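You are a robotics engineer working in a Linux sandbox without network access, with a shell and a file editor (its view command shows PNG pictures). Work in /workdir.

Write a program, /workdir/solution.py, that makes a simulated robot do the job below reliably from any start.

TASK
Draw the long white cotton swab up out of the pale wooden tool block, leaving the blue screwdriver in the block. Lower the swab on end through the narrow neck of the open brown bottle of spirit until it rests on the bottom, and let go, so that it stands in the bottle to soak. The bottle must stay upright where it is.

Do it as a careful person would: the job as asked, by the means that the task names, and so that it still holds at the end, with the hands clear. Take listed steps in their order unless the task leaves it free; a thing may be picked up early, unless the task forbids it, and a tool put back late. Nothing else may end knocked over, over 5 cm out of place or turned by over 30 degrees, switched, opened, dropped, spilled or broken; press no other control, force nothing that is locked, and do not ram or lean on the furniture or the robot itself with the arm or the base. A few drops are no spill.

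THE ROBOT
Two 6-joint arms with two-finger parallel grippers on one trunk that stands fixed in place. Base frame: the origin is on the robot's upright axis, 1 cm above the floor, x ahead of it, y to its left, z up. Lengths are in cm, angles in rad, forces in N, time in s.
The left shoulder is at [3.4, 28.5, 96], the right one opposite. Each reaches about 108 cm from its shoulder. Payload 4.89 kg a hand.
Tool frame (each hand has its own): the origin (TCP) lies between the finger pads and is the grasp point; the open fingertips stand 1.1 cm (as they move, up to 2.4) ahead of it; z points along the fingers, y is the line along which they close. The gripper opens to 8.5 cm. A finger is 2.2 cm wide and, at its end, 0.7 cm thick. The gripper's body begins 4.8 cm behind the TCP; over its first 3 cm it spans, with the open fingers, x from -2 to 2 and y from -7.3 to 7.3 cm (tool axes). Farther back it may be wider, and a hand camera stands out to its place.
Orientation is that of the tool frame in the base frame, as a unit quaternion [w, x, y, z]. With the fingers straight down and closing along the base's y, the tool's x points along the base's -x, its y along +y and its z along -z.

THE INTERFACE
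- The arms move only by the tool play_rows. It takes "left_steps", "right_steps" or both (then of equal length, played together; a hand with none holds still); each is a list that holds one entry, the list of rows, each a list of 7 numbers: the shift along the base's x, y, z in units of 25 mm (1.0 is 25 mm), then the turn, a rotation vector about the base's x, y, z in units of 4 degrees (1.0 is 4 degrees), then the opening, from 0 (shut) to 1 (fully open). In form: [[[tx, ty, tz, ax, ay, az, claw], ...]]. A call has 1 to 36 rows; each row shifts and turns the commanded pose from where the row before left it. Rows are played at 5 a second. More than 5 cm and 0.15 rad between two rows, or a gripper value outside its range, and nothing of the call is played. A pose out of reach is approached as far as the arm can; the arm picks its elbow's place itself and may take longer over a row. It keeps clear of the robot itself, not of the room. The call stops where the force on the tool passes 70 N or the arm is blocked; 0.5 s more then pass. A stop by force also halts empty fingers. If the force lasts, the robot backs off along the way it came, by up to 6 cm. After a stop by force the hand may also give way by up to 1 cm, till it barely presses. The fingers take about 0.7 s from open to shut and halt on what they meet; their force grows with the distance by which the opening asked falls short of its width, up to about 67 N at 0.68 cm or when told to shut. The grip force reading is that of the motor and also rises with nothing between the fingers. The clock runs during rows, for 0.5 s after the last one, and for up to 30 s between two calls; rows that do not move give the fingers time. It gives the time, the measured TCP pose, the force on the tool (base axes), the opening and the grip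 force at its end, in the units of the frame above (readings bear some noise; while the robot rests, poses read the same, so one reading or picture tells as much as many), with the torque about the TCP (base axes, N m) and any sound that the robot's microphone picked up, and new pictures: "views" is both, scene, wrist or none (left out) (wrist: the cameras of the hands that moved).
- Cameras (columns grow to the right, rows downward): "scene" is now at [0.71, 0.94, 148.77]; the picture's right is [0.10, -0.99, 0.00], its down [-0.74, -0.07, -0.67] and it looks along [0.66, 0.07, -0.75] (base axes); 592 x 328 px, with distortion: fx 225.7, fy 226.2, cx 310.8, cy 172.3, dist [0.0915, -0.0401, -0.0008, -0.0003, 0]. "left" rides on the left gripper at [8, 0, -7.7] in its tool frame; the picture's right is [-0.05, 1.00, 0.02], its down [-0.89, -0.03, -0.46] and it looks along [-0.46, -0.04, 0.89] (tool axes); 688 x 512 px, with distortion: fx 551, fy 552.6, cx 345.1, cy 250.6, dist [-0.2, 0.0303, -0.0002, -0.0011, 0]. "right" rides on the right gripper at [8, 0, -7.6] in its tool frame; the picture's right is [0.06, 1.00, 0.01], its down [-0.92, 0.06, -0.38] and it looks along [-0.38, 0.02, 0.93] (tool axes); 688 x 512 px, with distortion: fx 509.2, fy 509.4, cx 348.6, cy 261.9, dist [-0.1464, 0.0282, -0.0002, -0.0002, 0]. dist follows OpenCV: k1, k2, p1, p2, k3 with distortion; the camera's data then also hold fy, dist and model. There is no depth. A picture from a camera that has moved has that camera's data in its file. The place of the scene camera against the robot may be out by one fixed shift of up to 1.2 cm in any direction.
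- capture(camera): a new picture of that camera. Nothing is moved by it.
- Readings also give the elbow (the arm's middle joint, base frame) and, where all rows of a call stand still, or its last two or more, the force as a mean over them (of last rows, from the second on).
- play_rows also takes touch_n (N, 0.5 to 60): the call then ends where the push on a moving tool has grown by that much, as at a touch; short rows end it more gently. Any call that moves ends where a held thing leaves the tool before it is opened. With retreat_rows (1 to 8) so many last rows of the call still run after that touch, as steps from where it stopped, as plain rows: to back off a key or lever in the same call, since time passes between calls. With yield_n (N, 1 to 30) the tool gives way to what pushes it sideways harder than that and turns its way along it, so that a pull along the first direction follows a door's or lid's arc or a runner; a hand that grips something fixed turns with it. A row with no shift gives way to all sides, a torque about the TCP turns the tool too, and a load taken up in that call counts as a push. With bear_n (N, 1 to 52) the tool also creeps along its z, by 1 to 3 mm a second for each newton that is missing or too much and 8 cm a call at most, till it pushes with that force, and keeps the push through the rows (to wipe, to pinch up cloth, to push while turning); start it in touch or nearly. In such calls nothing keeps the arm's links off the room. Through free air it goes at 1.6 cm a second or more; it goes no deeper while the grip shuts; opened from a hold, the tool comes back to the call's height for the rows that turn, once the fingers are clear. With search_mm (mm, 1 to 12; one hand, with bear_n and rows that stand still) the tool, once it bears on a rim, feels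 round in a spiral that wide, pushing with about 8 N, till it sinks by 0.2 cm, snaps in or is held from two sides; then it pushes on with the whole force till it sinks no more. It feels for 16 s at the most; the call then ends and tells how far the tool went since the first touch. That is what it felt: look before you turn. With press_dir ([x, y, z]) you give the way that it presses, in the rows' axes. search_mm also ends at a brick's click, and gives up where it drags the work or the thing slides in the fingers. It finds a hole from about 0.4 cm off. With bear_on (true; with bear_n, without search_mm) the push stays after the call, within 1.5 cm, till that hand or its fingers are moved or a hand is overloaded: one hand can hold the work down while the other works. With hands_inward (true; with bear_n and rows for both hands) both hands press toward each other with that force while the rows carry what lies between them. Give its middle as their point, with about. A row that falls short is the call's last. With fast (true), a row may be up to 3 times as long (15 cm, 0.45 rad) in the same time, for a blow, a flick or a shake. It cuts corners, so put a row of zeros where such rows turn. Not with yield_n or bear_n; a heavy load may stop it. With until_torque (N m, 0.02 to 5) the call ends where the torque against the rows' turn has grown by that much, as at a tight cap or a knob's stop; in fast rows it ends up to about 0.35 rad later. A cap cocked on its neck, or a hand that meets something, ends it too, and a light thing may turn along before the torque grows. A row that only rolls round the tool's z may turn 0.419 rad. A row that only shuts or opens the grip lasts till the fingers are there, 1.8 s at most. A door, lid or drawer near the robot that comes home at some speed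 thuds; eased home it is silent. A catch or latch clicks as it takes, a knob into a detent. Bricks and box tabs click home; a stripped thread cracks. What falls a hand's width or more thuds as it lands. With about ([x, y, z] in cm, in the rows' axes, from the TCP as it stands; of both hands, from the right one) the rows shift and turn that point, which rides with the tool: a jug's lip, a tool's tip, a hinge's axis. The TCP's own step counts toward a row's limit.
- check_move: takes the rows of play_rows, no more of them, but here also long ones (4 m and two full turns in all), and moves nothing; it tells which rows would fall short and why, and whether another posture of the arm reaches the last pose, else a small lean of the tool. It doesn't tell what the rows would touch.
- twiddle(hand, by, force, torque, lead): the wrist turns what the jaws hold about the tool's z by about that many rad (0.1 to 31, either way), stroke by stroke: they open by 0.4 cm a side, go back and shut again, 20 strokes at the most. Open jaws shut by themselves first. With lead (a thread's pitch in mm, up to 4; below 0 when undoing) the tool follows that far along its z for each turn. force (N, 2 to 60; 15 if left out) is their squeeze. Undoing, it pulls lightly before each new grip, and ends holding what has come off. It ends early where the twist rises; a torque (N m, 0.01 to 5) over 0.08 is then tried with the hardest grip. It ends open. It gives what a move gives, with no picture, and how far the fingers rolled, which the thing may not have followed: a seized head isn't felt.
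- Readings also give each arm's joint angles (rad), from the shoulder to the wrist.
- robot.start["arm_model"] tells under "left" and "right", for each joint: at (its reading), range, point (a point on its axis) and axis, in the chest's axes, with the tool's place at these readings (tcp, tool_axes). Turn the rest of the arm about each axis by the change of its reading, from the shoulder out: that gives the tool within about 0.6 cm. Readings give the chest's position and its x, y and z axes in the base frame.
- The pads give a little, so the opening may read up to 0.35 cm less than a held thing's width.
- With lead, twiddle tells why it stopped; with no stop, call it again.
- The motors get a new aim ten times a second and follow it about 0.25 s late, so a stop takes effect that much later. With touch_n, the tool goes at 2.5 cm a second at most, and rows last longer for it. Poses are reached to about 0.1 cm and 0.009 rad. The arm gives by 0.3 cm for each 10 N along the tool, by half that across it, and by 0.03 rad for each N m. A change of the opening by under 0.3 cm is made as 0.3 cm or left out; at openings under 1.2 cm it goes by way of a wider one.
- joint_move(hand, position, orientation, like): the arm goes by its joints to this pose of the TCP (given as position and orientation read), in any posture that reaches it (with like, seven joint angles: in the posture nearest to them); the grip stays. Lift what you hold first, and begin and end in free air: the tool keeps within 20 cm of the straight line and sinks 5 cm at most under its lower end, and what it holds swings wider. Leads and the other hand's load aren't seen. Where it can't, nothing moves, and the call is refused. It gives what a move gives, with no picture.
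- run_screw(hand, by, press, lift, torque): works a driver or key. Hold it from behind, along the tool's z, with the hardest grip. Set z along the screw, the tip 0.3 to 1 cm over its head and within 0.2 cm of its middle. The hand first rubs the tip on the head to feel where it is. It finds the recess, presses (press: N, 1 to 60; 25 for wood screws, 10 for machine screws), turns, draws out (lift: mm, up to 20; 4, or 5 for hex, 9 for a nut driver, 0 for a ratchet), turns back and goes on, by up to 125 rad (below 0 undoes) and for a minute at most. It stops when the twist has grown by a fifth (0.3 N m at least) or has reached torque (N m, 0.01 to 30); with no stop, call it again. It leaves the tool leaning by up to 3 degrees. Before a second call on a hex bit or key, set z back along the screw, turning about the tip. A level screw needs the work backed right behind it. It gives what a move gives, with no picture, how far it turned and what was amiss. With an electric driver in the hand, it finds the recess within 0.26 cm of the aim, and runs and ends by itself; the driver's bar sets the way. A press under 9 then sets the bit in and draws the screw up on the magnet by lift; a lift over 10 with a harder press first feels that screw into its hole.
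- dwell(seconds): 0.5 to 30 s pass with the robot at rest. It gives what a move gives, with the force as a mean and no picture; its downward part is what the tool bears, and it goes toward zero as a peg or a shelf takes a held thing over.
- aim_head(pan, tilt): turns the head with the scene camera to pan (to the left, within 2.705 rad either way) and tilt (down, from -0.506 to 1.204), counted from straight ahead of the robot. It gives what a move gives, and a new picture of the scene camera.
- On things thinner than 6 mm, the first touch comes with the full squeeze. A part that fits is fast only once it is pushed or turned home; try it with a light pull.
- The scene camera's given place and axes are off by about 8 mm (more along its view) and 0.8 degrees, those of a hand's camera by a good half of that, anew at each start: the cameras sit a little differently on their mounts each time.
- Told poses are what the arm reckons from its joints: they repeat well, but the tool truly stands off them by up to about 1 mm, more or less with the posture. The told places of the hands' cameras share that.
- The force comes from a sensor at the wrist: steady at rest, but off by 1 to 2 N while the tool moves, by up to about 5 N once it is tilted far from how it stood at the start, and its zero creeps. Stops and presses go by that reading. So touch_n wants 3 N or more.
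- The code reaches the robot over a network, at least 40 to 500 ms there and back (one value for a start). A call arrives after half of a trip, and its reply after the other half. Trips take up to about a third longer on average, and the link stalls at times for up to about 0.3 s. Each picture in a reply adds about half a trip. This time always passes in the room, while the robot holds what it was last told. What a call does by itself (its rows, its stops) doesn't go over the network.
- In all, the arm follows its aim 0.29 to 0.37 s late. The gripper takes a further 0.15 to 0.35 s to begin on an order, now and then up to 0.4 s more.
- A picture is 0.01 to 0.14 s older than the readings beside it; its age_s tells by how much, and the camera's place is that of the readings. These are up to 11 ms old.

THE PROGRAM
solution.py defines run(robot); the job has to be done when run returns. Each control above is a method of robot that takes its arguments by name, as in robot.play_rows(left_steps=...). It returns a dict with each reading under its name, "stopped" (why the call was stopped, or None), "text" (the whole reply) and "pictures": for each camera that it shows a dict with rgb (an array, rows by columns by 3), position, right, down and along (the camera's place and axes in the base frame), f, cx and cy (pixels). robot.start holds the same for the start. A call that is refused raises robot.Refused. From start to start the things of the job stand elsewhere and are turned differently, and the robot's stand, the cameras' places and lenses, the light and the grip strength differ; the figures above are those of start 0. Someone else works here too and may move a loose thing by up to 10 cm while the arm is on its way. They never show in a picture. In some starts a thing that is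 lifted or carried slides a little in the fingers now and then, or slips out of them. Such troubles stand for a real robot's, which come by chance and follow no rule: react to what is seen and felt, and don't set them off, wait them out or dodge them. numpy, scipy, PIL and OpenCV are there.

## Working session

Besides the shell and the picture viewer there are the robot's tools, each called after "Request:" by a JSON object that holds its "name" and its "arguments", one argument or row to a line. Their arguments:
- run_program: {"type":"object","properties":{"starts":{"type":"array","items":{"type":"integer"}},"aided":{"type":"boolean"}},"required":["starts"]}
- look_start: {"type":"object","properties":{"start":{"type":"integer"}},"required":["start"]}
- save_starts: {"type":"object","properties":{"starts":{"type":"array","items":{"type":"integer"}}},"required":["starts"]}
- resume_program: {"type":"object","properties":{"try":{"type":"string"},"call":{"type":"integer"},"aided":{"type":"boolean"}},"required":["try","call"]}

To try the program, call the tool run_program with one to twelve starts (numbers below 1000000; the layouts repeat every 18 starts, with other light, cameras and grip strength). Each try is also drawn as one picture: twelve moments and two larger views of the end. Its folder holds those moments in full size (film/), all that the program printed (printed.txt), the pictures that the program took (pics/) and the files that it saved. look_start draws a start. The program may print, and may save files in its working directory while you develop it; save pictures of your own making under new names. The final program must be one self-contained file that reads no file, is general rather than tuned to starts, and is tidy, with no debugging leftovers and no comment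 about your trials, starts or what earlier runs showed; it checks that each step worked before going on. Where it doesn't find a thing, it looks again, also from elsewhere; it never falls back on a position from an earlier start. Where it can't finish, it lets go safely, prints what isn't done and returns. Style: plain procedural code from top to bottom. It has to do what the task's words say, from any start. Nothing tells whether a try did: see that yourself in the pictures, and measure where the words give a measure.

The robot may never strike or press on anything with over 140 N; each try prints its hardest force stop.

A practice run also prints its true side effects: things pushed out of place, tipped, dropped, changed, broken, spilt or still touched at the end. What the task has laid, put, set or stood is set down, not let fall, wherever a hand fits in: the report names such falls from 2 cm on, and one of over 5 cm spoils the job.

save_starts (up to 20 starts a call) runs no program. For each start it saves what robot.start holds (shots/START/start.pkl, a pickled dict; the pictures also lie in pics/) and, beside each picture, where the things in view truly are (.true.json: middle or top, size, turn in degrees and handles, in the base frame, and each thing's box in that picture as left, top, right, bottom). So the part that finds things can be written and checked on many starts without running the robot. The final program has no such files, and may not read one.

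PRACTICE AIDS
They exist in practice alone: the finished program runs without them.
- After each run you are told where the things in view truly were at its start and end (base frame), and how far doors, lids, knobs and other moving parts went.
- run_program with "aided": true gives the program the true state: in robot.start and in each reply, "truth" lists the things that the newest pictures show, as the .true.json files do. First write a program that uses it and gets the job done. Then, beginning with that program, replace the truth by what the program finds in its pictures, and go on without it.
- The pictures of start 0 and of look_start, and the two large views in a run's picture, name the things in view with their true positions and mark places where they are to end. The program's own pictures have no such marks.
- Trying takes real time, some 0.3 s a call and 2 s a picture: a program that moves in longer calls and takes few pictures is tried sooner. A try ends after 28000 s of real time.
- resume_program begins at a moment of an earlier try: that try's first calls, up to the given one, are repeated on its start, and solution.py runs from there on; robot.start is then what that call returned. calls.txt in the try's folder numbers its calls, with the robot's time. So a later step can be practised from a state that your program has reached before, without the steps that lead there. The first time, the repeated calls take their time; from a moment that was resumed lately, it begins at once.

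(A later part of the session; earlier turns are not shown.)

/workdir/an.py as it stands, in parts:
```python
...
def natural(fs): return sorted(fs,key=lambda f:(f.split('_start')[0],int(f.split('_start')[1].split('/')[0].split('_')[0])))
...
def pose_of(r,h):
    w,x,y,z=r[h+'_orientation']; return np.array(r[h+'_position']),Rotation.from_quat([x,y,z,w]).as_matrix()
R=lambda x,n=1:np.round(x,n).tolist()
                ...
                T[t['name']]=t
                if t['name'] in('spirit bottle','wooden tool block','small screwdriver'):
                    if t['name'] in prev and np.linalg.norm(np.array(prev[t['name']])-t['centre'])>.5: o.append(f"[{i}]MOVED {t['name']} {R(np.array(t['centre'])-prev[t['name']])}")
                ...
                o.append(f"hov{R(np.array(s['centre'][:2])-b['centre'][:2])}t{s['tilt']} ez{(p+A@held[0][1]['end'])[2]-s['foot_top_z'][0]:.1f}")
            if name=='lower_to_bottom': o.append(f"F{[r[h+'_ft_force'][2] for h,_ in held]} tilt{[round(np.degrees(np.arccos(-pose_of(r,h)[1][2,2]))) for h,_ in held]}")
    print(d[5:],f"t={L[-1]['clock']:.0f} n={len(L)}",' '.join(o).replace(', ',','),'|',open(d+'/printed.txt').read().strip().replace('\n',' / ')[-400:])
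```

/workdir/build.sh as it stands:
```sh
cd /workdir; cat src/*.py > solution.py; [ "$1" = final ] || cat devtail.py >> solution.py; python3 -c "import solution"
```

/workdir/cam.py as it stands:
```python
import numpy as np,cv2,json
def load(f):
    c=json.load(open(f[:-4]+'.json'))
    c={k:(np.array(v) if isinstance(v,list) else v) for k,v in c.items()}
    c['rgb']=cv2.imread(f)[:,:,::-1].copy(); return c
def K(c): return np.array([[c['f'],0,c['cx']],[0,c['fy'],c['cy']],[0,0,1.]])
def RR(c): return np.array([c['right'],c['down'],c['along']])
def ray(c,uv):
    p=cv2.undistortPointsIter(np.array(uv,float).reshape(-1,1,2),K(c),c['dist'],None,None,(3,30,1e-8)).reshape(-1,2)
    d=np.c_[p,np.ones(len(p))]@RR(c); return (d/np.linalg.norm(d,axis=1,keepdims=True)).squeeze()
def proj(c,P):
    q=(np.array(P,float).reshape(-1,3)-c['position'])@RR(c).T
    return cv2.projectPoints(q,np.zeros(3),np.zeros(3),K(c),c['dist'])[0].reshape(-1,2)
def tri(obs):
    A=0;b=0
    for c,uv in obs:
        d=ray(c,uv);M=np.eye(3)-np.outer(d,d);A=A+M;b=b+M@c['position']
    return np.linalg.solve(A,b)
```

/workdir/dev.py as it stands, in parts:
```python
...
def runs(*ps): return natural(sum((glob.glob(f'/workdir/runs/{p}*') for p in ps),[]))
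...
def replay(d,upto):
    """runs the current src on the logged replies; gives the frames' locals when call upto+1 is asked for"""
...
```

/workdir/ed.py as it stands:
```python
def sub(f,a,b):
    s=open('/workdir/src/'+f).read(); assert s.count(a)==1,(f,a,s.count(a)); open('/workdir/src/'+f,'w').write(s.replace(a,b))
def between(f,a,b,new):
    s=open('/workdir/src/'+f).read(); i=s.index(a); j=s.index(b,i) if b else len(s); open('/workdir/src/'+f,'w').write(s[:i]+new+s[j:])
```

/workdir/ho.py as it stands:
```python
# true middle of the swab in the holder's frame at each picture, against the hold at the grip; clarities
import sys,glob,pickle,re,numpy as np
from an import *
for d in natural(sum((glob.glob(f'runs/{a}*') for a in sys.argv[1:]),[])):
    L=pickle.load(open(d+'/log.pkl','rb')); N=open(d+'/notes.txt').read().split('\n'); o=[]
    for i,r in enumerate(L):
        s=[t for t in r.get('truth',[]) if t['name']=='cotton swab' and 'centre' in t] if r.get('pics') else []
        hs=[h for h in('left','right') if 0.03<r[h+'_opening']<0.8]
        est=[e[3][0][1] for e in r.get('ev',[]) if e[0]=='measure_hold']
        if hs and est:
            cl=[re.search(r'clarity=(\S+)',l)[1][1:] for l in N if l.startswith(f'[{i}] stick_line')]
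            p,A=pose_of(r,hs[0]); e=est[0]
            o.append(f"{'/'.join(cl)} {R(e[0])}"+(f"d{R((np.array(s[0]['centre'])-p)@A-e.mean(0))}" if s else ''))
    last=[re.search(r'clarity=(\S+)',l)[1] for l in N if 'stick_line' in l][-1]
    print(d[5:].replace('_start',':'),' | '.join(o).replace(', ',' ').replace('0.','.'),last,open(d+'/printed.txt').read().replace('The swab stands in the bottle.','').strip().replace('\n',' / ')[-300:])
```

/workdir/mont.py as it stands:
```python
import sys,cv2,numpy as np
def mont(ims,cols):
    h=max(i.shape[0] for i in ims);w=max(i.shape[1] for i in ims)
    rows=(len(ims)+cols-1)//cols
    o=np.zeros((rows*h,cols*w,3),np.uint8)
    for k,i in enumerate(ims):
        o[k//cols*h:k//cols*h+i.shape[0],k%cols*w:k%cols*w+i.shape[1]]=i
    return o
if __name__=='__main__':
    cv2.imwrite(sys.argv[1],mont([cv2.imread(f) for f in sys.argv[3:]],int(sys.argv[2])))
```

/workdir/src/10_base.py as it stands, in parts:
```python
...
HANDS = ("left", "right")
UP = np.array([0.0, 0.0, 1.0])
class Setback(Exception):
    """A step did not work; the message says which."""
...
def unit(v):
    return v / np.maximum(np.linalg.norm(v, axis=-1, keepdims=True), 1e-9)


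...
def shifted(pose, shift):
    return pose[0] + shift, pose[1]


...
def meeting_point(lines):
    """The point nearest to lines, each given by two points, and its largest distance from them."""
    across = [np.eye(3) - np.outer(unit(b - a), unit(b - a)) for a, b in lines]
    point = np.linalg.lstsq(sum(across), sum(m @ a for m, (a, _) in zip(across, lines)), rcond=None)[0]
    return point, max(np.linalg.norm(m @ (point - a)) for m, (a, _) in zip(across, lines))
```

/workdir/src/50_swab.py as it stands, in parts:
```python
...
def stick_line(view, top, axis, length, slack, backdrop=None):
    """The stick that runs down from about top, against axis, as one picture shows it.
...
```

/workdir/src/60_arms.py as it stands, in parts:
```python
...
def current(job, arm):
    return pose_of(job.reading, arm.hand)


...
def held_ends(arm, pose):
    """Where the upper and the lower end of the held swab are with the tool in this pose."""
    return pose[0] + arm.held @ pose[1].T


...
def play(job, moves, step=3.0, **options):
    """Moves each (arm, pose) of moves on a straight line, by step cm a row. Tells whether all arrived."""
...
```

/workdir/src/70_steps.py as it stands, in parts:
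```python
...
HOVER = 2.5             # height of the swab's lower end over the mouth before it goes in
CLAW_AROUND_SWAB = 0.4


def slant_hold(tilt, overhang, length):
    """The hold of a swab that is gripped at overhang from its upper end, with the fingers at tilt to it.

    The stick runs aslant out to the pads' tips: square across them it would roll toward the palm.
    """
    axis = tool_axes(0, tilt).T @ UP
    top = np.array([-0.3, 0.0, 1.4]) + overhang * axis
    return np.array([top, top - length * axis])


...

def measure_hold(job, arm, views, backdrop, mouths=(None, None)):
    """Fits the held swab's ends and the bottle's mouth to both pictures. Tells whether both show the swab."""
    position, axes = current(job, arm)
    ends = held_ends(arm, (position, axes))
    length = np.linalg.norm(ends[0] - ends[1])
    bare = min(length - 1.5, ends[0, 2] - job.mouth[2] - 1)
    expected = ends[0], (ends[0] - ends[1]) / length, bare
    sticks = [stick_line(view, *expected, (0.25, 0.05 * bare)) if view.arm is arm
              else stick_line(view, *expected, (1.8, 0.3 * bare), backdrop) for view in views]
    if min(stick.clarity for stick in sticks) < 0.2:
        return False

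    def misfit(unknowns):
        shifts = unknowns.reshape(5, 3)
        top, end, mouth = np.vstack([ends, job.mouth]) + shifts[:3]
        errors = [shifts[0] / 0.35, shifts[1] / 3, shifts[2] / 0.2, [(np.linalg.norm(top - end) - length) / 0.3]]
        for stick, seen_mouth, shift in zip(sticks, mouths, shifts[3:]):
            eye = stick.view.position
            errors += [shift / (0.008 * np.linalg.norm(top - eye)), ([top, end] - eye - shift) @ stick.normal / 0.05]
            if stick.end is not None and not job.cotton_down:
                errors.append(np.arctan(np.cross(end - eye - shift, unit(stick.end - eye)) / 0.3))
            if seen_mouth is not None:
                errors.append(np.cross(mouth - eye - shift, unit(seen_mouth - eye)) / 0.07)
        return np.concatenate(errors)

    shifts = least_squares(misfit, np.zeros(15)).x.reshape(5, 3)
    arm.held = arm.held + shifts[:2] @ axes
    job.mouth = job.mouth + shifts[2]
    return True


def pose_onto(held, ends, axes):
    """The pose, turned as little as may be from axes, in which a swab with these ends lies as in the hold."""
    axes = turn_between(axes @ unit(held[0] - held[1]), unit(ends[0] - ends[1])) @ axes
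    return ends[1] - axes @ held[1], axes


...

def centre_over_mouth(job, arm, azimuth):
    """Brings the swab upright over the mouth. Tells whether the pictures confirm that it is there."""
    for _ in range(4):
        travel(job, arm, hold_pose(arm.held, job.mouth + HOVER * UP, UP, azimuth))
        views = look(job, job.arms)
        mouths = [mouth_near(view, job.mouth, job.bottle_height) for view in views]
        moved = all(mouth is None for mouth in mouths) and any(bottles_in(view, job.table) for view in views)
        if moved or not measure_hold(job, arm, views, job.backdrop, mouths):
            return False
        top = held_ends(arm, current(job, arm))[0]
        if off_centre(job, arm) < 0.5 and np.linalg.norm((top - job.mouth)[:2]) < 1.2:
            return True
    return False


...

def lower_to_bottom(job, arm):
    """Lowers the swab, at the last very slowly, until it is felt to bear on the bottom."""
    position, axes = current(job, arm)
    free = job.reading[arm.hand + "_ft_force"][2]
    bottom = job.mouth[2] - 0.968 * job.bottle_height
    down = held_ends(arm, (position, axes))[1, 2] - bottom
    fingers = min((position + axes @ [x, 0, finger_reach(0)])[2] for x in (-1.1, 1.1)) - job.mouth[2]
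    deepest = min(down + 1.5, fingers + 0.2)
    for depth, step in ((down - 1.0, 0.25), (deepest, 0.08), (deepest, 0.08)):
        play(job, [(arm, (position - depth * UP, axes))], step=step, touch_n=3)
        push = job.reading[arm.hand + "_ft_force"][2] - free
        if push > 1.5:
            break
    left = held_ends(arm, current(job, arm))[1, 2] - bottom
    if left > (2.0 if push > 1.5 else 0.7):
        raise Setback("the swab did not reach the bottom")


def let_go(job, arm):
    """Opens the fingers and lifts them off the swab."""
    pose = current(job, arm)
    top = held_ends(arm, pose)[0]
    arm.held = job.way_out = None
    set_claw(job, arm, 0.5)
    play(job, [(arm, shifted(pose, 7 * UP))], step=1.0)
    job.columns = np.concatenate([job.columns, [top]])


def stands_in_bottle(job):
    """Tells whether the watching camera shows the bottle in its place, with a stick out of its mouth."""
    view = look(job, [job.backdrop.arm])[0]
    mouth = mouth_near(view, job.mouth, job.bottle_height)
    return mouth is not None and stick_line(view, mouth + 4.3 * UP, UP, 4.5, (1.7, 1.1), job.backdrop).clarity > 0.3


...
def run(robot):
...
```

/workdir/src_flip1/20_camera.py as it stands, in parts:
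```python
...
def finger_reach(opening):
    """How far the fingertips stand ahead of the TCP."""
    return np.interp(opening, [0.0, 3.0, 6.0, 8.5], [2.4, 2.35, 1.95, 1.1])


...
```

```bash
cd /workdir && python3 ho.py 024; cat > ho2.py <<'E'
# forces at hand-overs, hold at the bottle, true offset at hover, end tilt
import sys,glob,pickle,re,numpy as np
from an import *
for d in natural(sum((glob.glob(f'runs/{a}*') for a in sys.argv[1:]),[])):
    L=pickle.load(open(d+'/log.pkl','rb')); o=[]
    for i,r in enumerate(L):
        hs=[h for h in('left','right') if 0.03<r[h+'_opening']<0.8]
        if len(hs)==2: o.append('F%.1f'%max(np.linalg.norm(np.array(r[h+'_ft_force'])-L[i-1][h+'_ft_force']) for h in hs))
        T={t['name']:t for t in r.get('truth',[]) if 'centre' in t} if r.get('pics') else {}
        if 'centre_over_mouth' in r.get('in',[]) and 'cotton swab' in T and 'spirit bottle' in T:
            s,b=T['cotton swab'],T['spirit bottle']; p,A=pose_of(r,hs[0])
            fing=min((p+A@[x,0,2.4])[2] for x in(-1.1,1.1))
            o.append(f"hov{R(np.array(s['centre'][:2])-b['centre'][:2])} t{s['tilt']} up{s['foot_top_z'][0]-b['foot_top_z'][1]:.1f} inpad{s['foot_top_z'][1]-fing:.1f} fingerroom{fing-s['foot_top_z'][0]-b['size'][2]*.968:.1f}")
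        if 'lower_to_bottom' in r.get('in',[]): o.append(f"z{r[hs[0]+'_position'][2]:.1f}/{r[hs[0]+'_ft_force'][2]:.1f}{'s' if r['stopped'] else ''}")
        if 'stands_in_bottle' in r.get('in',[]) and 'cotton swab' in T: o.append(f"end t{T['cotton swab']['tilt']}")
        if 'heard' in r.get('text',''): o.append('HEARD')
        if 'out of reach' in r.get('text',''): o.append(f'REACH{i}')
    print(d[5:].replace('_start',':'),' '.join(o).replace(', ',' '))
E
python3 ho2.py 024
```

```text
024:142 .48/.70 [-2.1 -.1 -1.5]d[-.1 .0 -.1] | .48/.86 [-7.5 -.1 -5.0]d[-.1 -.1 -.0] | .98/.69 [-.8 -.0 .9]d[.0 -.0 .0] | .99/.70 [-.8 -.0 .9]d[.1 -.0 .1] | .99/.59 [-.8 -.0 .9]d[.0 .0 .0] 0.75 
024:143 .58/.64 [-2.0 .0 -1.4]d[.1 -.0 .1] | .46/.43 [-6.9 -.1 -4.4]d[.0 .0 -.0] | .86/.74 [-.5 .0 .7]d[-.0 -.0 -.1] | .81/.69 [-.5 .0 .7]d[-.1 -.0 -.0] 0.72 
024:144 .51/.69 [-2.2 -.0 -1.5]d[.0 -.0 -.1] | .98/.55 [-7.7 .0 -5.1]d[-.1 .1 -.0] | .75/.87 [-.6 .0 .8]d[.0 -.0 .0] | .93/.86 [-.7 -.0 .8]d[-.0 -.1 .0] 0.97 
024:145 .76/.65 [-2.3 -.0 -1.3]d[.3 .1 .0] | .48/.49 [-7.1 -.1 -4.1]d[-.1 .1 .1] | .58/.75 [-.7 -.0 .8]d[.0 .0 .1] | .63/.78 [-.7 .0 .8]d[.1 -.0 .0] 0.76 
024:146 .85/.65 [-2.4 .0 -1.2]d[.0 -.0 .1] | .40/.25 [-6.7 -.0 -4.9]d[.1 .0 -.0] | .81/.73 [-.2 -.0 .6]d[-.1 .0 -.1] | .96/.64 [-.2 .0 .6]d[-.1 .1 -.1] 0.72 
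024:147 .80/.80 [-2.1 .0 -1.5]d[-.0 -.0 .1] | .44/.83 [-7.8 -.1 -5.2]d[.1 -.1 -.0] | .82/.85 [-.6 .0 .8]d[.0 -.0 -.0] | .76/.72 [-.5 .0 .7]d[-.2 .0 .1] 0.78 
024:148 .48/.68 [-2.1 -.0 -1.5]d[-.0 .0 -.1] | .96/.48 [-7.9 -.1 -5.3]d[.0 -.0 .1] | .74/.87 [-.7 .0 .8]d[.1 -.1 -.0] | .76/.91 [-.7 .0 .8]d[.1 -.1 .0] | .86/.80 [-.6 .0 .8]d[.1 -.1 -.1] 0.99 
024:149 .49/.66 [-2.5 .0 -1.2]d[.1 .1 -.1] | .73/.42 [-7.0 -.1 -4.8]d[.1 .0 .1] | .51/.98 [-.5 .0 .7]d[.0 .0 -.1] | .52/.97 [-.6 -.0 .8]d[.0 .0 -.1] 0.66 
024:150 .57/.79 [-1.9 -.0 -1.5]d[-.2 -.0 -.2] | .51/.62 [-7.7 -.0 -5.1]d[-.1 -.0 -.1] | .00/.86 [-.7 .0 .8]d[-.1 -.0 .2] | .00/.77 [-.6 .0 .8]d[-.0 -.1 .2] 1.00 
024:151 .71/.79 [-2.7 -.0 -.9]d[-.1 -.1 -.0] | .39/.90 [-7.7 -.0 -5.0]d[.1 -.0 -.0] | .99/.86 [-.7 -.1 .8]d[-.1 -.0 -.1] | .99/.74 [-.6 -.0 .8]d[-.1 -.1 -.1] 0.71 
024:152 .45/.63 [-2.2 -.0 -1.2]d[.1 -.0 -.0] | .81/.55 [-7.6 -.1 -4.9]d[-.1 .0 -.1] | .88/.97 [-.6 .0 .8]d[.1 -.1 .2] | .96/.98 [-.6 .0 .8]d[-.0 -.0 .2] 0.97 
024:153 .62/.87 [-2.2 -.1 -1.4]d[.1 -.0 .2] | .76/.45 [-6.9 -.1 -5.1]d[.4 -.0 -.0] | .65/.94 [-.3 .0 .7]d[-.1 -.1 -.2] | .81/.86 [-.3 .0 .7]d[-.1 -.1 -.2] 0.82 
024:142 F1.1 F2.8 hov[0.3 -0.3] t4 up2.4 inpad2.3 fingerroom0.6 hov[0.1 -0.1] t1 up2.4 inpad2.3 fingerroom0.7 z95.5/1.0 z94.3/1.5s z94.3/1.6s end t4
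024:143 F0.9 F2.1 hov[0.0 0.0] t1 up2.7 inpad2.3 fingerroom0.2 z86.4/1.0 z85.1/1.9s z85.1/1.4s end t3
024:144 F0.9 F1.5 hov[0.1 0.2] t1 up2.9 inpad1.9 fingerroom1.0 z95.0/1.0 z93.7/1.5s z93.7/1.5s end t3
024:145 F3.3 F3.2 hov[0.2 0.0] t0 up2.3 inpad2.4 fingerroom0.4 z88.9/0.5 z87.9/1.7s z87.9/2.0s end t3
024:146 F0.8 F4.6 hov[-0.1 0.0] t2 up2.5 inpad2.3 fingerroom0.4 z87.9/1.6 z86.6/1.6s z86.6/1.4s end t4
024:147 F1.9 F0.9 hov[0.0 0.0] t2 up2.9 inpad2.3 fingerroom0.8 z100.3/-0.2 z98.9/-0.1s z98.9/0.4s end t6
024:148 F0.5 F1.3 hov[0.3 0.0] t4 up2.4 inpad2.3 fingerroom0.8 hov[0.2 -0.1] t1 up2.5 inpad2.3 fingerroom0.8 z98.3/0.5 z97.1/1.3s z97.1/0.9s end t8
024:149 F0.6 F1.9 hov[0.0 0.0] t1 up2.6 inpad2.3 fingerroom0.4 z90.1/0.1 z88.9/1.0s z88.9/0.9s end t3
024:150 F1.0 F1.8 hov[0.1 -0.1] t0 up2.1 inpad2.2 fingerroom0.9 z96.4/1.9 z95.4/2.2s z95.4/2.3s end t3
024:151 F0.9 F0.7 hov[0.2 0.0] t1 up2.7 inpad2.1 fingerroom0.8 z97.3/-0.1 z96.1/0.0s z96.1/-0.1s end t3
024:152 F0.6 F1.5 hov[0.0 0.0] t1 up2.3 inpad2.0 fingerroom0.9 z97.7/1.8 z96.4/1.8s z96.4/1.8s end t3
024:153 F1.2 F4.5 hov[-0.2 -0.1] t0 up3.1 inpad2.2 fingerroom0.5 z88.9/0.7 z87.4/1.8s z87.4/1.5s end t4
```

```bash
cd /workdir && cat t17.py dev.py; grep -h 'measure_hold\|pass_swab\|stick_line' runs/024_start153/notes.txt runs/024_start146/notes.txt | cut -c1-200
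```

```text
# draws the fitted hold into the pictures of a measure_hold call: run, which (0..)
from dev import *
ims=[]
for a in sys.argv[1:]:
    d,k=a.split(':'); d='runs/'+d
    L=pickle.load(open(d+'/log.pkl','rb'))
    i,e=[(i,e) for i,r in enumerate(L) for e in r.get('ev',[]) if e[0]=='measure_hold'][int(k)]
    h,held=e[3][0]; p,A=pose_of(L[i],h); ends=p+held@A.T
    for v in all_views(d):
        if v.i==i:
            im=cv2.imread(v.file); V=v.get()
            for q in project(V,np.linspace(*ends,6)): cv2.circle(im,tuple(np.rint(q).astype(int).tolist()),7,(0,0,255),1)
            ims.append(im[::-1,::-1].copy())
cv2.imwrite('tmp/a.png',mont(ims,2))
import glob,json,pickle,os,time,sys
import cam
for f in sorted(glob.glob('/workdir/src/*.py')): exec(compile(open(f).read(),f,'exec'))
from mont import mont
def load_run(d):
    log=pickle.load(open(d+'/log.pkl','rb'))
    T={}
    for r in log:
        for t in r.get('truth',[]):
            if 'centre' in t: T[t['name']+(str(t['size']) if t['name']=='book' else '')]=t
            elif t['name']=='spirit bottle': T['floor']=t
    return log,T
def survey_views(d,cal=True):
    log,T=load_run(d); V={}
    for h in HANDS:
        arm=SimpleNamespace(hand=h,camera_error=np.zeros(3))
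        mk=lambda:[make_view(arm,dict(r,pictures={h:cam.load(f)})) for r,f in zip(log[2:5],sorted(glob.glob(f'{d}/pics/*_{h}.png'))[1:4])]
        if cal:
            f=f'{d}/cal_{h}.npy'
            if not os.path.exists(f): np.save(f,camera_error(mk(),log[2][h+'_opening']))
            arm.camera_error=np.load(f)
        V[h]=mk()
    return V,T,log
def up(im): return np.ascontiguousarray(np.clip(im,0,255).astype(np.uint8)[::-1,::-1,::-1])
def natural(fs): return sorted(fs,key=lambda f:(f.split('_start')[0],int(f.split('_start')[1].split('/')[0])))
import re
from an import true_swab,R
def all_views(d):
    """[(call index, stack, view, truth dict)] for every hand picture of a run"""
    L=pickle.load(open(d+'/log.pkl','rb'))
    errs=[np.array(eval(l.split('->')[1])) for l in open(d+'/notes.txt') if 'camera_error' in l]
    arms={h:SimpleNamespace(hand=h,camera_error=e) for h,e in zip(HANDS,errs)}
    files={h:sorted(glob.glob(f'{d}/pics/*_{h}.png'))[1:] for h in HANDS}
    out=[];T={}
    for i,r in enumerate(L):
        for t in r.get('truth',[]) if (i==0 or r['pics']) else []:
            if 'centre' in t: T[t['name']]=t
        if i==0: continue
        for h in HANDS:
            if h in r['pics'] and files[h]:
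                f=files[h].pop(0)
                out.append(SimpleNamespace(i=i,stack=r['in'],file=f,hand=h,r=r,T=dict(T),get=lambda r=r,h=h,f=f:make_view(arms[h],dict(r,pictures={h:cam.load(f)}))))
    return out
def runs(*ps): return natural(sum((glob.glob(f'/workdir/runs/{p}*') for p in ps),[]))
class Halt(BaseException): pass
def replay(d,upto):
    """runs the current src on the logged replies; gives the frames' locals when call upto+1 is asked for"""
    L=pickle.load(open(d+'/log.pkl','rb')); files={h:sorted(glob.glob(f'{d}/pics/*_{h}.png')) for h in HANDS}
    class Fake:
        class Refused(Exception): pass
        n=0
        start=dict(L[0],pictures={h:cam.load(files[h].pop(0)) for h in HANDS})
        def __getattr__(s,name):
            def call(**k):
                s.n+=1
                if s.n>upto or s.n>=len(L):
                    f=sys._getframe(1); F={}
                    while f: F.setdefault(f.f_code.co_name,f.f_locals); f=f.f_back
                    raise Halt(F)
                return dict(L[s.n],pictures={h:cam.load(files[h].pop(0)) for h in L[s.n]['pics'] if h in HANDS})
            return call
    try: run(Fake())
    except Halt as e: return e.args[0]
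[27] stick_line -> {view=view:left clarity=0.62 end=[73.4, -12.66, 107.32]} 
[27] stick_line -> {view=view:right clarity=0.87 end=[74.09, -12.32, 106.9]} 
[27] measure_hold -> True [[-2.18, -0.1, -1.44], [5.88, 0.14, 10.92]][82.78, -17.77, 84.53]
[32] pass_swab -> None ((left, [[-7.19, -0.0, -4.66], [3.9, -0.0, 5.09]], 0.21, (-1.50, -5.60, 3.50)), (right, None, 3.41, (-3.30, 1.70, 1.00)))
[38] stick_line -> {view=view:left clarity=0.76 end=None} 
[38] stick_line -> {view=view:right clarity=0.45 end=[69.11, -8.75, 115.44]} 
[38] measure_hold -> True [[-6.92, -0.14, -5.06], [3.34, 0.08, 5.45]][82.78, -17.77, 84.53]
[43] pass_swab -> None ((left, None, 3.41, (-1.70, -6.10, 3.80)), (right, [[4.5, 0.0, 14.54], [-0.54, 0.0, 0.74]], 0.21, (-4.10, 1.20, -0.40)))
[52] stick_line -> {view=view:left clarity=0.65 end=[82.63, -17.77, 87.32]} 
[52] stick_line -> {view=view:right clarity=0.94 end=[82.74, -17.76, 86.92]} 
[52] measure_hold -> True [[-0.32, 0.03, 0.66], [4.65, -0.02, 14.49]][82.83, -17.71, 84.46]
[55] stick_line -> {view=view:left clarity=0.81 end=[82.81, -17.73, 83.14]} 
[55] stick_line -> {view=view:right clarity=0.86 end=None} 
[55] measure_hold -> True [[-0.3, 0.03, 0.66], [4.73, -0.0, 14.46]][82.85, -17.69, 84.42]
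[61] stick_line -> {view=view:left clarity=0.82 end=[82.53, -17.86, 82.72]} 
[23] stick_line -> {view=view:left clarity=0.85 end=[72.41, -2.48, 108.9]} 
[23] stick_line -> {view=view:right clarity=0.65 end=[73.58, -2.56, 106.67]} 
[23] measure_hold -> True [[-2.43, 0.03, -1.18], [6.88, -0.11, 9.49]][74.73, -4.88, 83.58]
[28] pass_swab -> None ((left, None, 3.40, (-1.10, -0.50, 2.70)), (right, [[-6.99, 0.0, -4.47], [3.65, 0.0, 4.87]], 0.21, (1.40, 0.20, -0.10)))
[34] stick_line -> {view=view:left clarity=0.40 end=[69.49, 4.64, 115.21]} 
[34] stick_line -> {view=view:right clarity=0.25 end=None} 
[34] measure_hold -> True [[-6.66, -0.01, -4.9], [3.26, 0.06, 5.12]][74.73, -4.88, 83.58]
[39] pass_swab -> None ((left, [[4.3, 0.0, 13.99], [-0.54, -0.0, 0.74]], 0.21, (-1.40, 0.30, 2.30)), (right, None, 3.40, (1.10, 0.10, 0.50)))
[47] stick_line -> {view=view:left clarity=0.81 end=[74.75, -4.91, 86.03]} 
[47] stick_line -> {view=view:right clarity=0.73 end=[74.83, -4.83, 86.13]} 
[47] measure_hold -> True [[-0.18, -0.04, 0.62], [4.19, -0.09, 14.03]][74.72, -4.82, 83.63]
[50] stick_line -> {view=view:left clarity=0.96 end=None} 
[50] stick_line -> {view=view:right clarity=0.64 end=[74.53, -4.77, 81.55]} 
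[50] measure_hold -> True [[-0.21, 0.0, 0.64], [4.39, -0.14, 13.97]][74.74, -4.79, 83.69]
[56] stick_line -> {view=view:right clarity=0.72 end=[75.16, -4.87, 80.16]} 
```

```bash
cd /workdir && python3 t17.py 024_start153:1 024_start146:1
```

```text
(no output)
```

View /workdir/tmp/a.png

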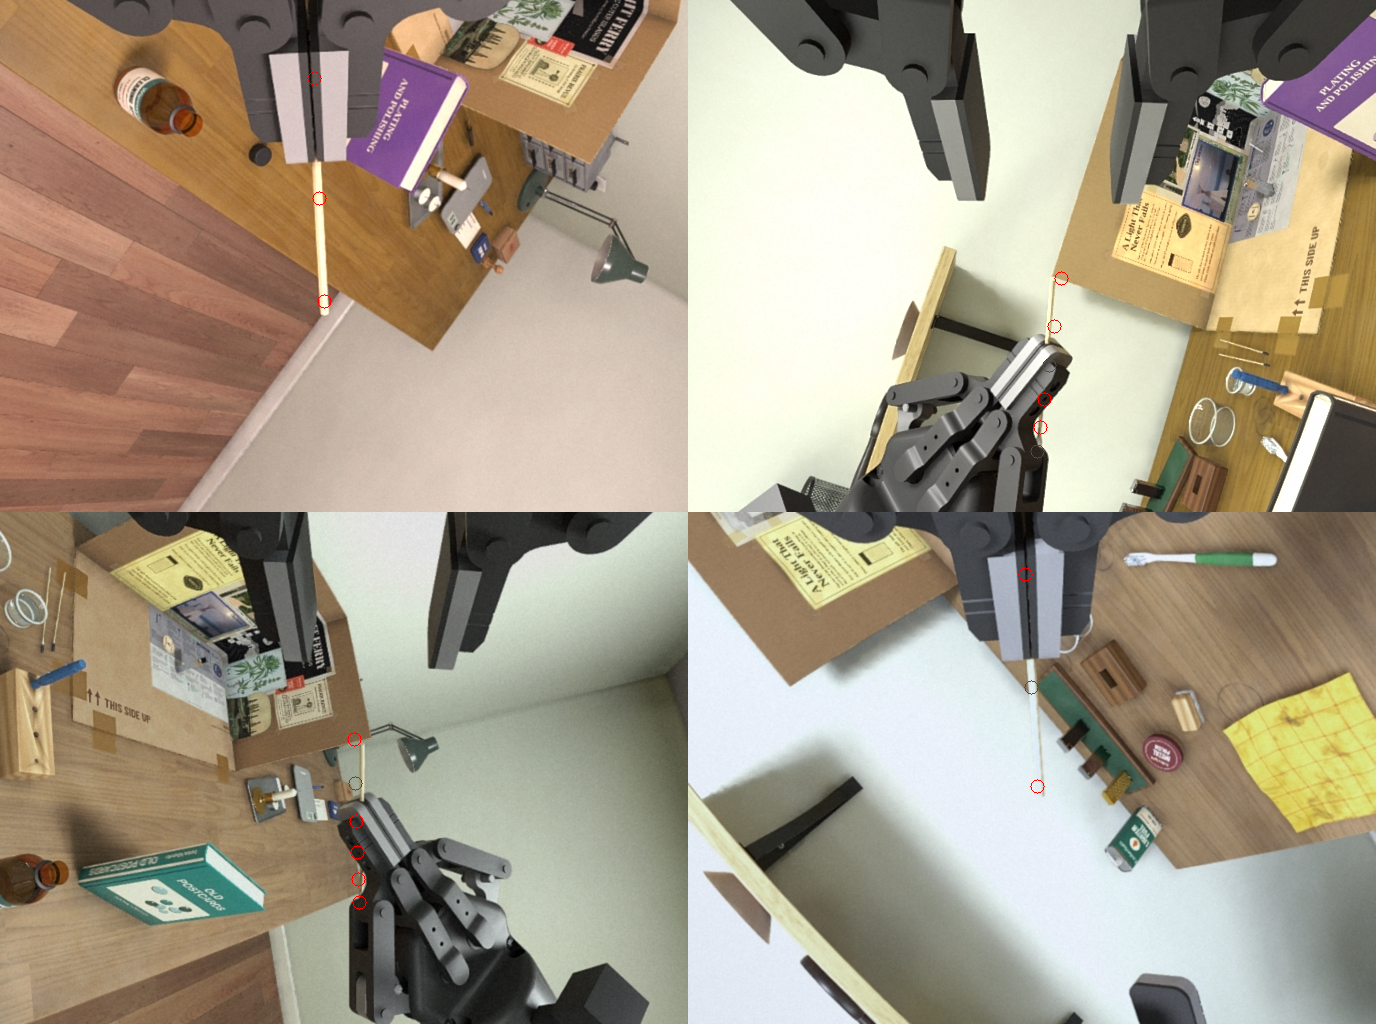

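```bash
cd /workdir && cp -r src src_flip2 && python3 - <<'E'
from ed import *
between('70_steps.py','def measure_hold','def pose_onto','''def measure_hold(job, arm, views, backdrop, mouths=(None, None)):
    """Fits the swab beyond the fingers and the bottle's mouth to both pictures. Tells whether both show the swab."""
    position, axes = current(job, arm)
    top, end = held_ends(arm, (position, axes))
    axis = unit(top - end)
    length = (position + axes @ PINCH - end) @ axis + 0.6
    expected = np.array([end + length * axis, end, job.mouth])
    bare = min(length - (1.5 if job.cotton_down else 0.3), expected[0, 2] - job.mouth[2] - 1)
    sticks = [stick_line(view, expected[0], axis, bare, (0.25, 0.25 + 0.03 * bare)) if view.arm is arm
              else stick_line(view, expected[0], axis, bare, (1.8, 1 + 0.23 * bare), backdrop) for view in views]
    if min(stick.clarity for stick in sticks) < 0.2:
        return False

    def misfit(unknowns):
        shifts = unknowns.reshape(5, 3)
        root, tip, mouth = expected + shifts[:3]
        errors = [shifts[0] / 0.35, shifts[1] / 3, shifts[2] / 0.2, [(np.linalg.norm(root - tip) - length) / 0.1]]
        for stick, seen_mouth, shift in zip(sticks, mouths, shifts[3:]):
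            eye = stick.view.position
            errors += [shift / (0.008 * np.linalg.norm(root - eye)), ([root, tip] - eye - shift) @ stick.normal / 0.05]
            if seen_mouth is not None:
                errors.append(np.cross(mouth - eye - shift, unit(seen_mouth - eye)) / 0.07)
        return np.concatenate(errors)

    root, end, job.mouth = expected + least_squares(misfit, np.zeros(15)).x.reshape(5, 3)[:3]
    axis = unit(root - end)
    slides = [0 if stick.end is None else (meeting_point([(root, end), (stick.view.position, stick.end)])[0] - end) @ axis
              for stick in sticks]
    if not job.cotton_down:
        end = end + np.median([0] + slides) * axis
    arm.held = ([end + job.length * axis, end] - position) @ axes
    return True


''')
sub('70_steps.py','top = np.array([-0.3, 0.0, 1.4]) + overhang * axis','top = PINCH + overhang * axis')
sub('70_steps.py','''CLAW_AROUND_SWAB = 0.4
''','''PINCH = np.array([-0.3, 0.0, 1.4])      # where the stick lies between the pads, in the tool frame
CLAW_AROUND_SWAB = 0.4
''')
E
cat > t20.py <<'E'
# replays runs and reports measure_hold of the current src against the truth
from dev import *
from multiprocessing import Pool
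G=run.__globals__
def one(d):
    out=[]; mh=G['measure_hold']; L=pickle.load(open(d+'/log.pkl','rb'))
    def prof(frame,ev,arg):
        if ev=='return' and frame.f_code.co_name=='measure_hold':
            v=frame.f_locals; job,arm=v['job'],v['arm']
            s=[t for t in job.reading.get('truth',[]) if t['name']=='cotton swab' and 'centre' in t]
            o=sorted(range(2),key=lambda i:v['views'][i].arm is not arm)
            t='/'.join('%.2f'%v['sticks'][i].clarity for i in o)
            if arg:
                t+=' sl'+'/'.join('%.1f'%v['slides'][i] for i in o)
                if s:
                    a,b=held_ends(arm,current(job,arm)); u=unit(a-b); c=np.array(s[0]['centre'])
                    t+=' end%.1f side%.1f ang%d'%((c-b)@u-s[0]['size'][2]/2,np.linalg.norm(np.cross(c-b,u)),round(np.degrees(np.arccos(u[2] if job.cotton_down else -u[2]))-s[0]['tilt']))
            out.append(t)
    def w(*a,**k):
        sys.setprofile(prof)
        try: return mh(*a,**k)
        finally: sys.setprofile(None)
    G['measure_hold']=w
    try: replay(d,999)
    except Exception as e: out.append(repr(e)[:40])
    G['measure_hold']=mh
    return d[-12:]+' '+' | '.join(out[:3]).replace('0.','.')
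for l in Pool(2).imap(one,runs(*sys.argv[1:])): print(l)
E
time python3 t20.py 024 | grep -v Setback
```

```text
024_start142 .48/.84 sl-.1/.2 end.3 side.1 ang0 | .91/.96 sl.3/.3 end.0 side.1 ang0 | .98/.70 sl-.0/-.1 end.1 side.0 ang-1
024_start143 .62/.77 sl-.5/-.1 end-.2 side.1 ang0 | .65/.71 sl.0/-.2 end-.0 side.1 ang0 | .90/.73 sl-.1/.2 end-.0 side.0 ang0
024_start144 .69/.65 sl.3/.3 end.2 side.1 ang0 | .98/.90 sl.2/.2 end.2 side.1 ang0 | .87/.76 sl.2/.1 end.3 side.0 ang0
024_start145 .69/.75 sl2.0/-.2 end-.4 side.2 ang0 | .82/.79 sl-.1/-.1 end-.1 side.1 ang0 | KeyError('left')
024_start146 .78/.79 sl2.5/-.2 end-.2 side.0 ang1 | .30/.64 sl.2/.1 end-.1 side.1 ang0 | .81/.73 sl-.2/.2 end.1 side.0 ang0
024_start147 .80/.96 sl.2/-.0 end.1 side.1 ang1 | .66/.65 sl1.7/.1 end-.0 side.1 ang-1 | .83/.85 sl.0/.1 end.1 side.0 ang-1
024_start148 .70/.63 sl-.1/.0 end.2 side.1 ang0 | .94/.64 sl.2/.4 end.0 side.1 ang0 | .87/.74 sl.0/.0 end.2 side.1 ang0
024_start149 .66/.58 sl-.1/-.1 end.1 side.1 ang0 | .99/.58 sl.1/.1 end-.0 side.0 ang0 | .98/.50 sl-.3/-.0 end.2 side.1 ang-1
024_start150 .63/.97 sl-.3/-.1 end.3 side.1 ang0 | .53/.61 sl-.1/.2 end.3 side.1 ang0 | 1.00/.85 sl-.6/-.4 end-.1 side.1 ang0
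024_start151 .71/.97 sl.0/-.2 end.0 side.1 ang0 | .77/.93 sl.2/-.0 end.0 side.1 ang0 | .99/.86 sl-.3/.0 end.1 side.1 ang0
024_start152 .64/.55 sl-.4/-.3 end-.0 side.1 ang0 | .86/.96 sl.1/-.1 end-.0 side.1 ang0 | .99/.88 sl-.7/-.1 end-.4 side.1 ang0
024_start153 .87/.74 sl.0/.1 end-.0 side.0 ang0 | 1.00/.64 sl-.1/.1 end.0 side.1 ang0 | .94/.65 sl.2/.4 end.5 side.1 ang0
real	1m13.153s
user	2m14.137s
sys	0m3.901s
```

```bash
cd /workdir && python3 - <<'E'
from ed import *
between('70_steps.py','def measure_hold','def pose_onto','''def measure_hold(job, arm, views, backdrop, mouths=(None, None)):
    """Fits the swab beyond the fingers and the bottle's mouth to both hands' pictures. Tells whether it could."""
    position, axes = current(job, arm)
    top, end = held_ends(arm, (position, axes))
    axis = unit(top - end)
    length = (position + axes @ PINCH - end) @ axis + 0.6
    expected = np.array([end + length * axis, end, job.mouth])
    bare = min(length - (1.5 if job.cotton_down else 0.3), expected[0, 2] - job.mouth[2] - 1)
    sticks = [stick_line(view, expected[0], axis, bare, (0.25, 0.25 + 0.03 * bare)) if view.arm is arm
              else stick_line(view, expected[0], axis, bare, (1.8, 1 + 0.23 * bare), backdrop) for view in views]
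    if sticks[HANDS.index(backdrop.arm.hand)].clarity < 0.2:
        return False

    def misfit(unknowns):
        shifts = unknowns.reshape(5, 3)
        root, tip, mouth = expected + shifts[:3]
        errors = [shifts[0] / 0.35, shifts[1] / 3, shifts[2] / 0.2,
                  [(np.linalg.norm(root - tip) - length) / 0.1, (tip - position) @ axes[:, 1] / 0.4]]
        for stick, seen_mouth, shift in zip(sticks, mouths, shifts[3:]):
            eye = stick.view.position + shift
            errors.append(shift / (0.008 * np.linalg.norm(root - eye)))
            if stick.clarity >= 0.2:
                errors.append(([root, tip] - eye) @ stick.normal / 0.05)
            if seen_mouth is not None:
                errors.append(np.cross(mouth - eye, unit(seen_mouth - eye)) / 0.07)
        return np.concatenate(errors)

    top, end, job.mouth = expected + least_squares(misfit, np.zeros(15)).x.reshape(5, 3)[:3]
    axis = unit(top - end)
    if not job.cotton_down and all(stick.clarity >= 0.2 and stick.end is not None for stick in sticks):
        seen_ends = [meeting_point([(top, end), (stick.view.position, stick.end)])[0] for stick in sticks]
        end = end + np.median((np.array([end] + seen_ends) - end) @ axis) * axis
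    arm.held = ([end + job.length * axis, end] - position) @ axes
    return True


''')
between('70_steps.py','def lower_to_bottom','def let_go','''def lower_to_bottom(job, arm):
    """Lowers the swab, at the last very slowly, until it is felt twice to meet the bottom at the same height."""
    pose = position, axes = current(job, arm)
    down = held_ends(arm, pose)[1, 2] - (job.mouth[2] - 0.968 * job.bottle_height)
    fingers = min((position + axes @ [x, 0, finger_reach(0)])[2] for x in (-1.1, 1.1)) - job.mouth[2]
    deepest = min(down + 1.5, fingers + 0.2)
    play(job, [(arm, shifted(pose, (1.0 - min(down, deepest)) * UP))], step=0.25, touch_n=3)
    for _ in range(5):
        height = current(job, arm)[0][2]
        touched = not play(job, [(arm, shifted(pose, -deepest * UP))], step=0.08, touch_n=3)
        if not touched or height - current(job, arm)[0][2] < 0.1:
            break
    if current(job, arm)[0][2] - (position[2] - down) > (2.0 if touched else 0.7):
        raise Setback("the swab did not reach the bottom")


''')
E
sh build.sh
```

```text
(no output)
```

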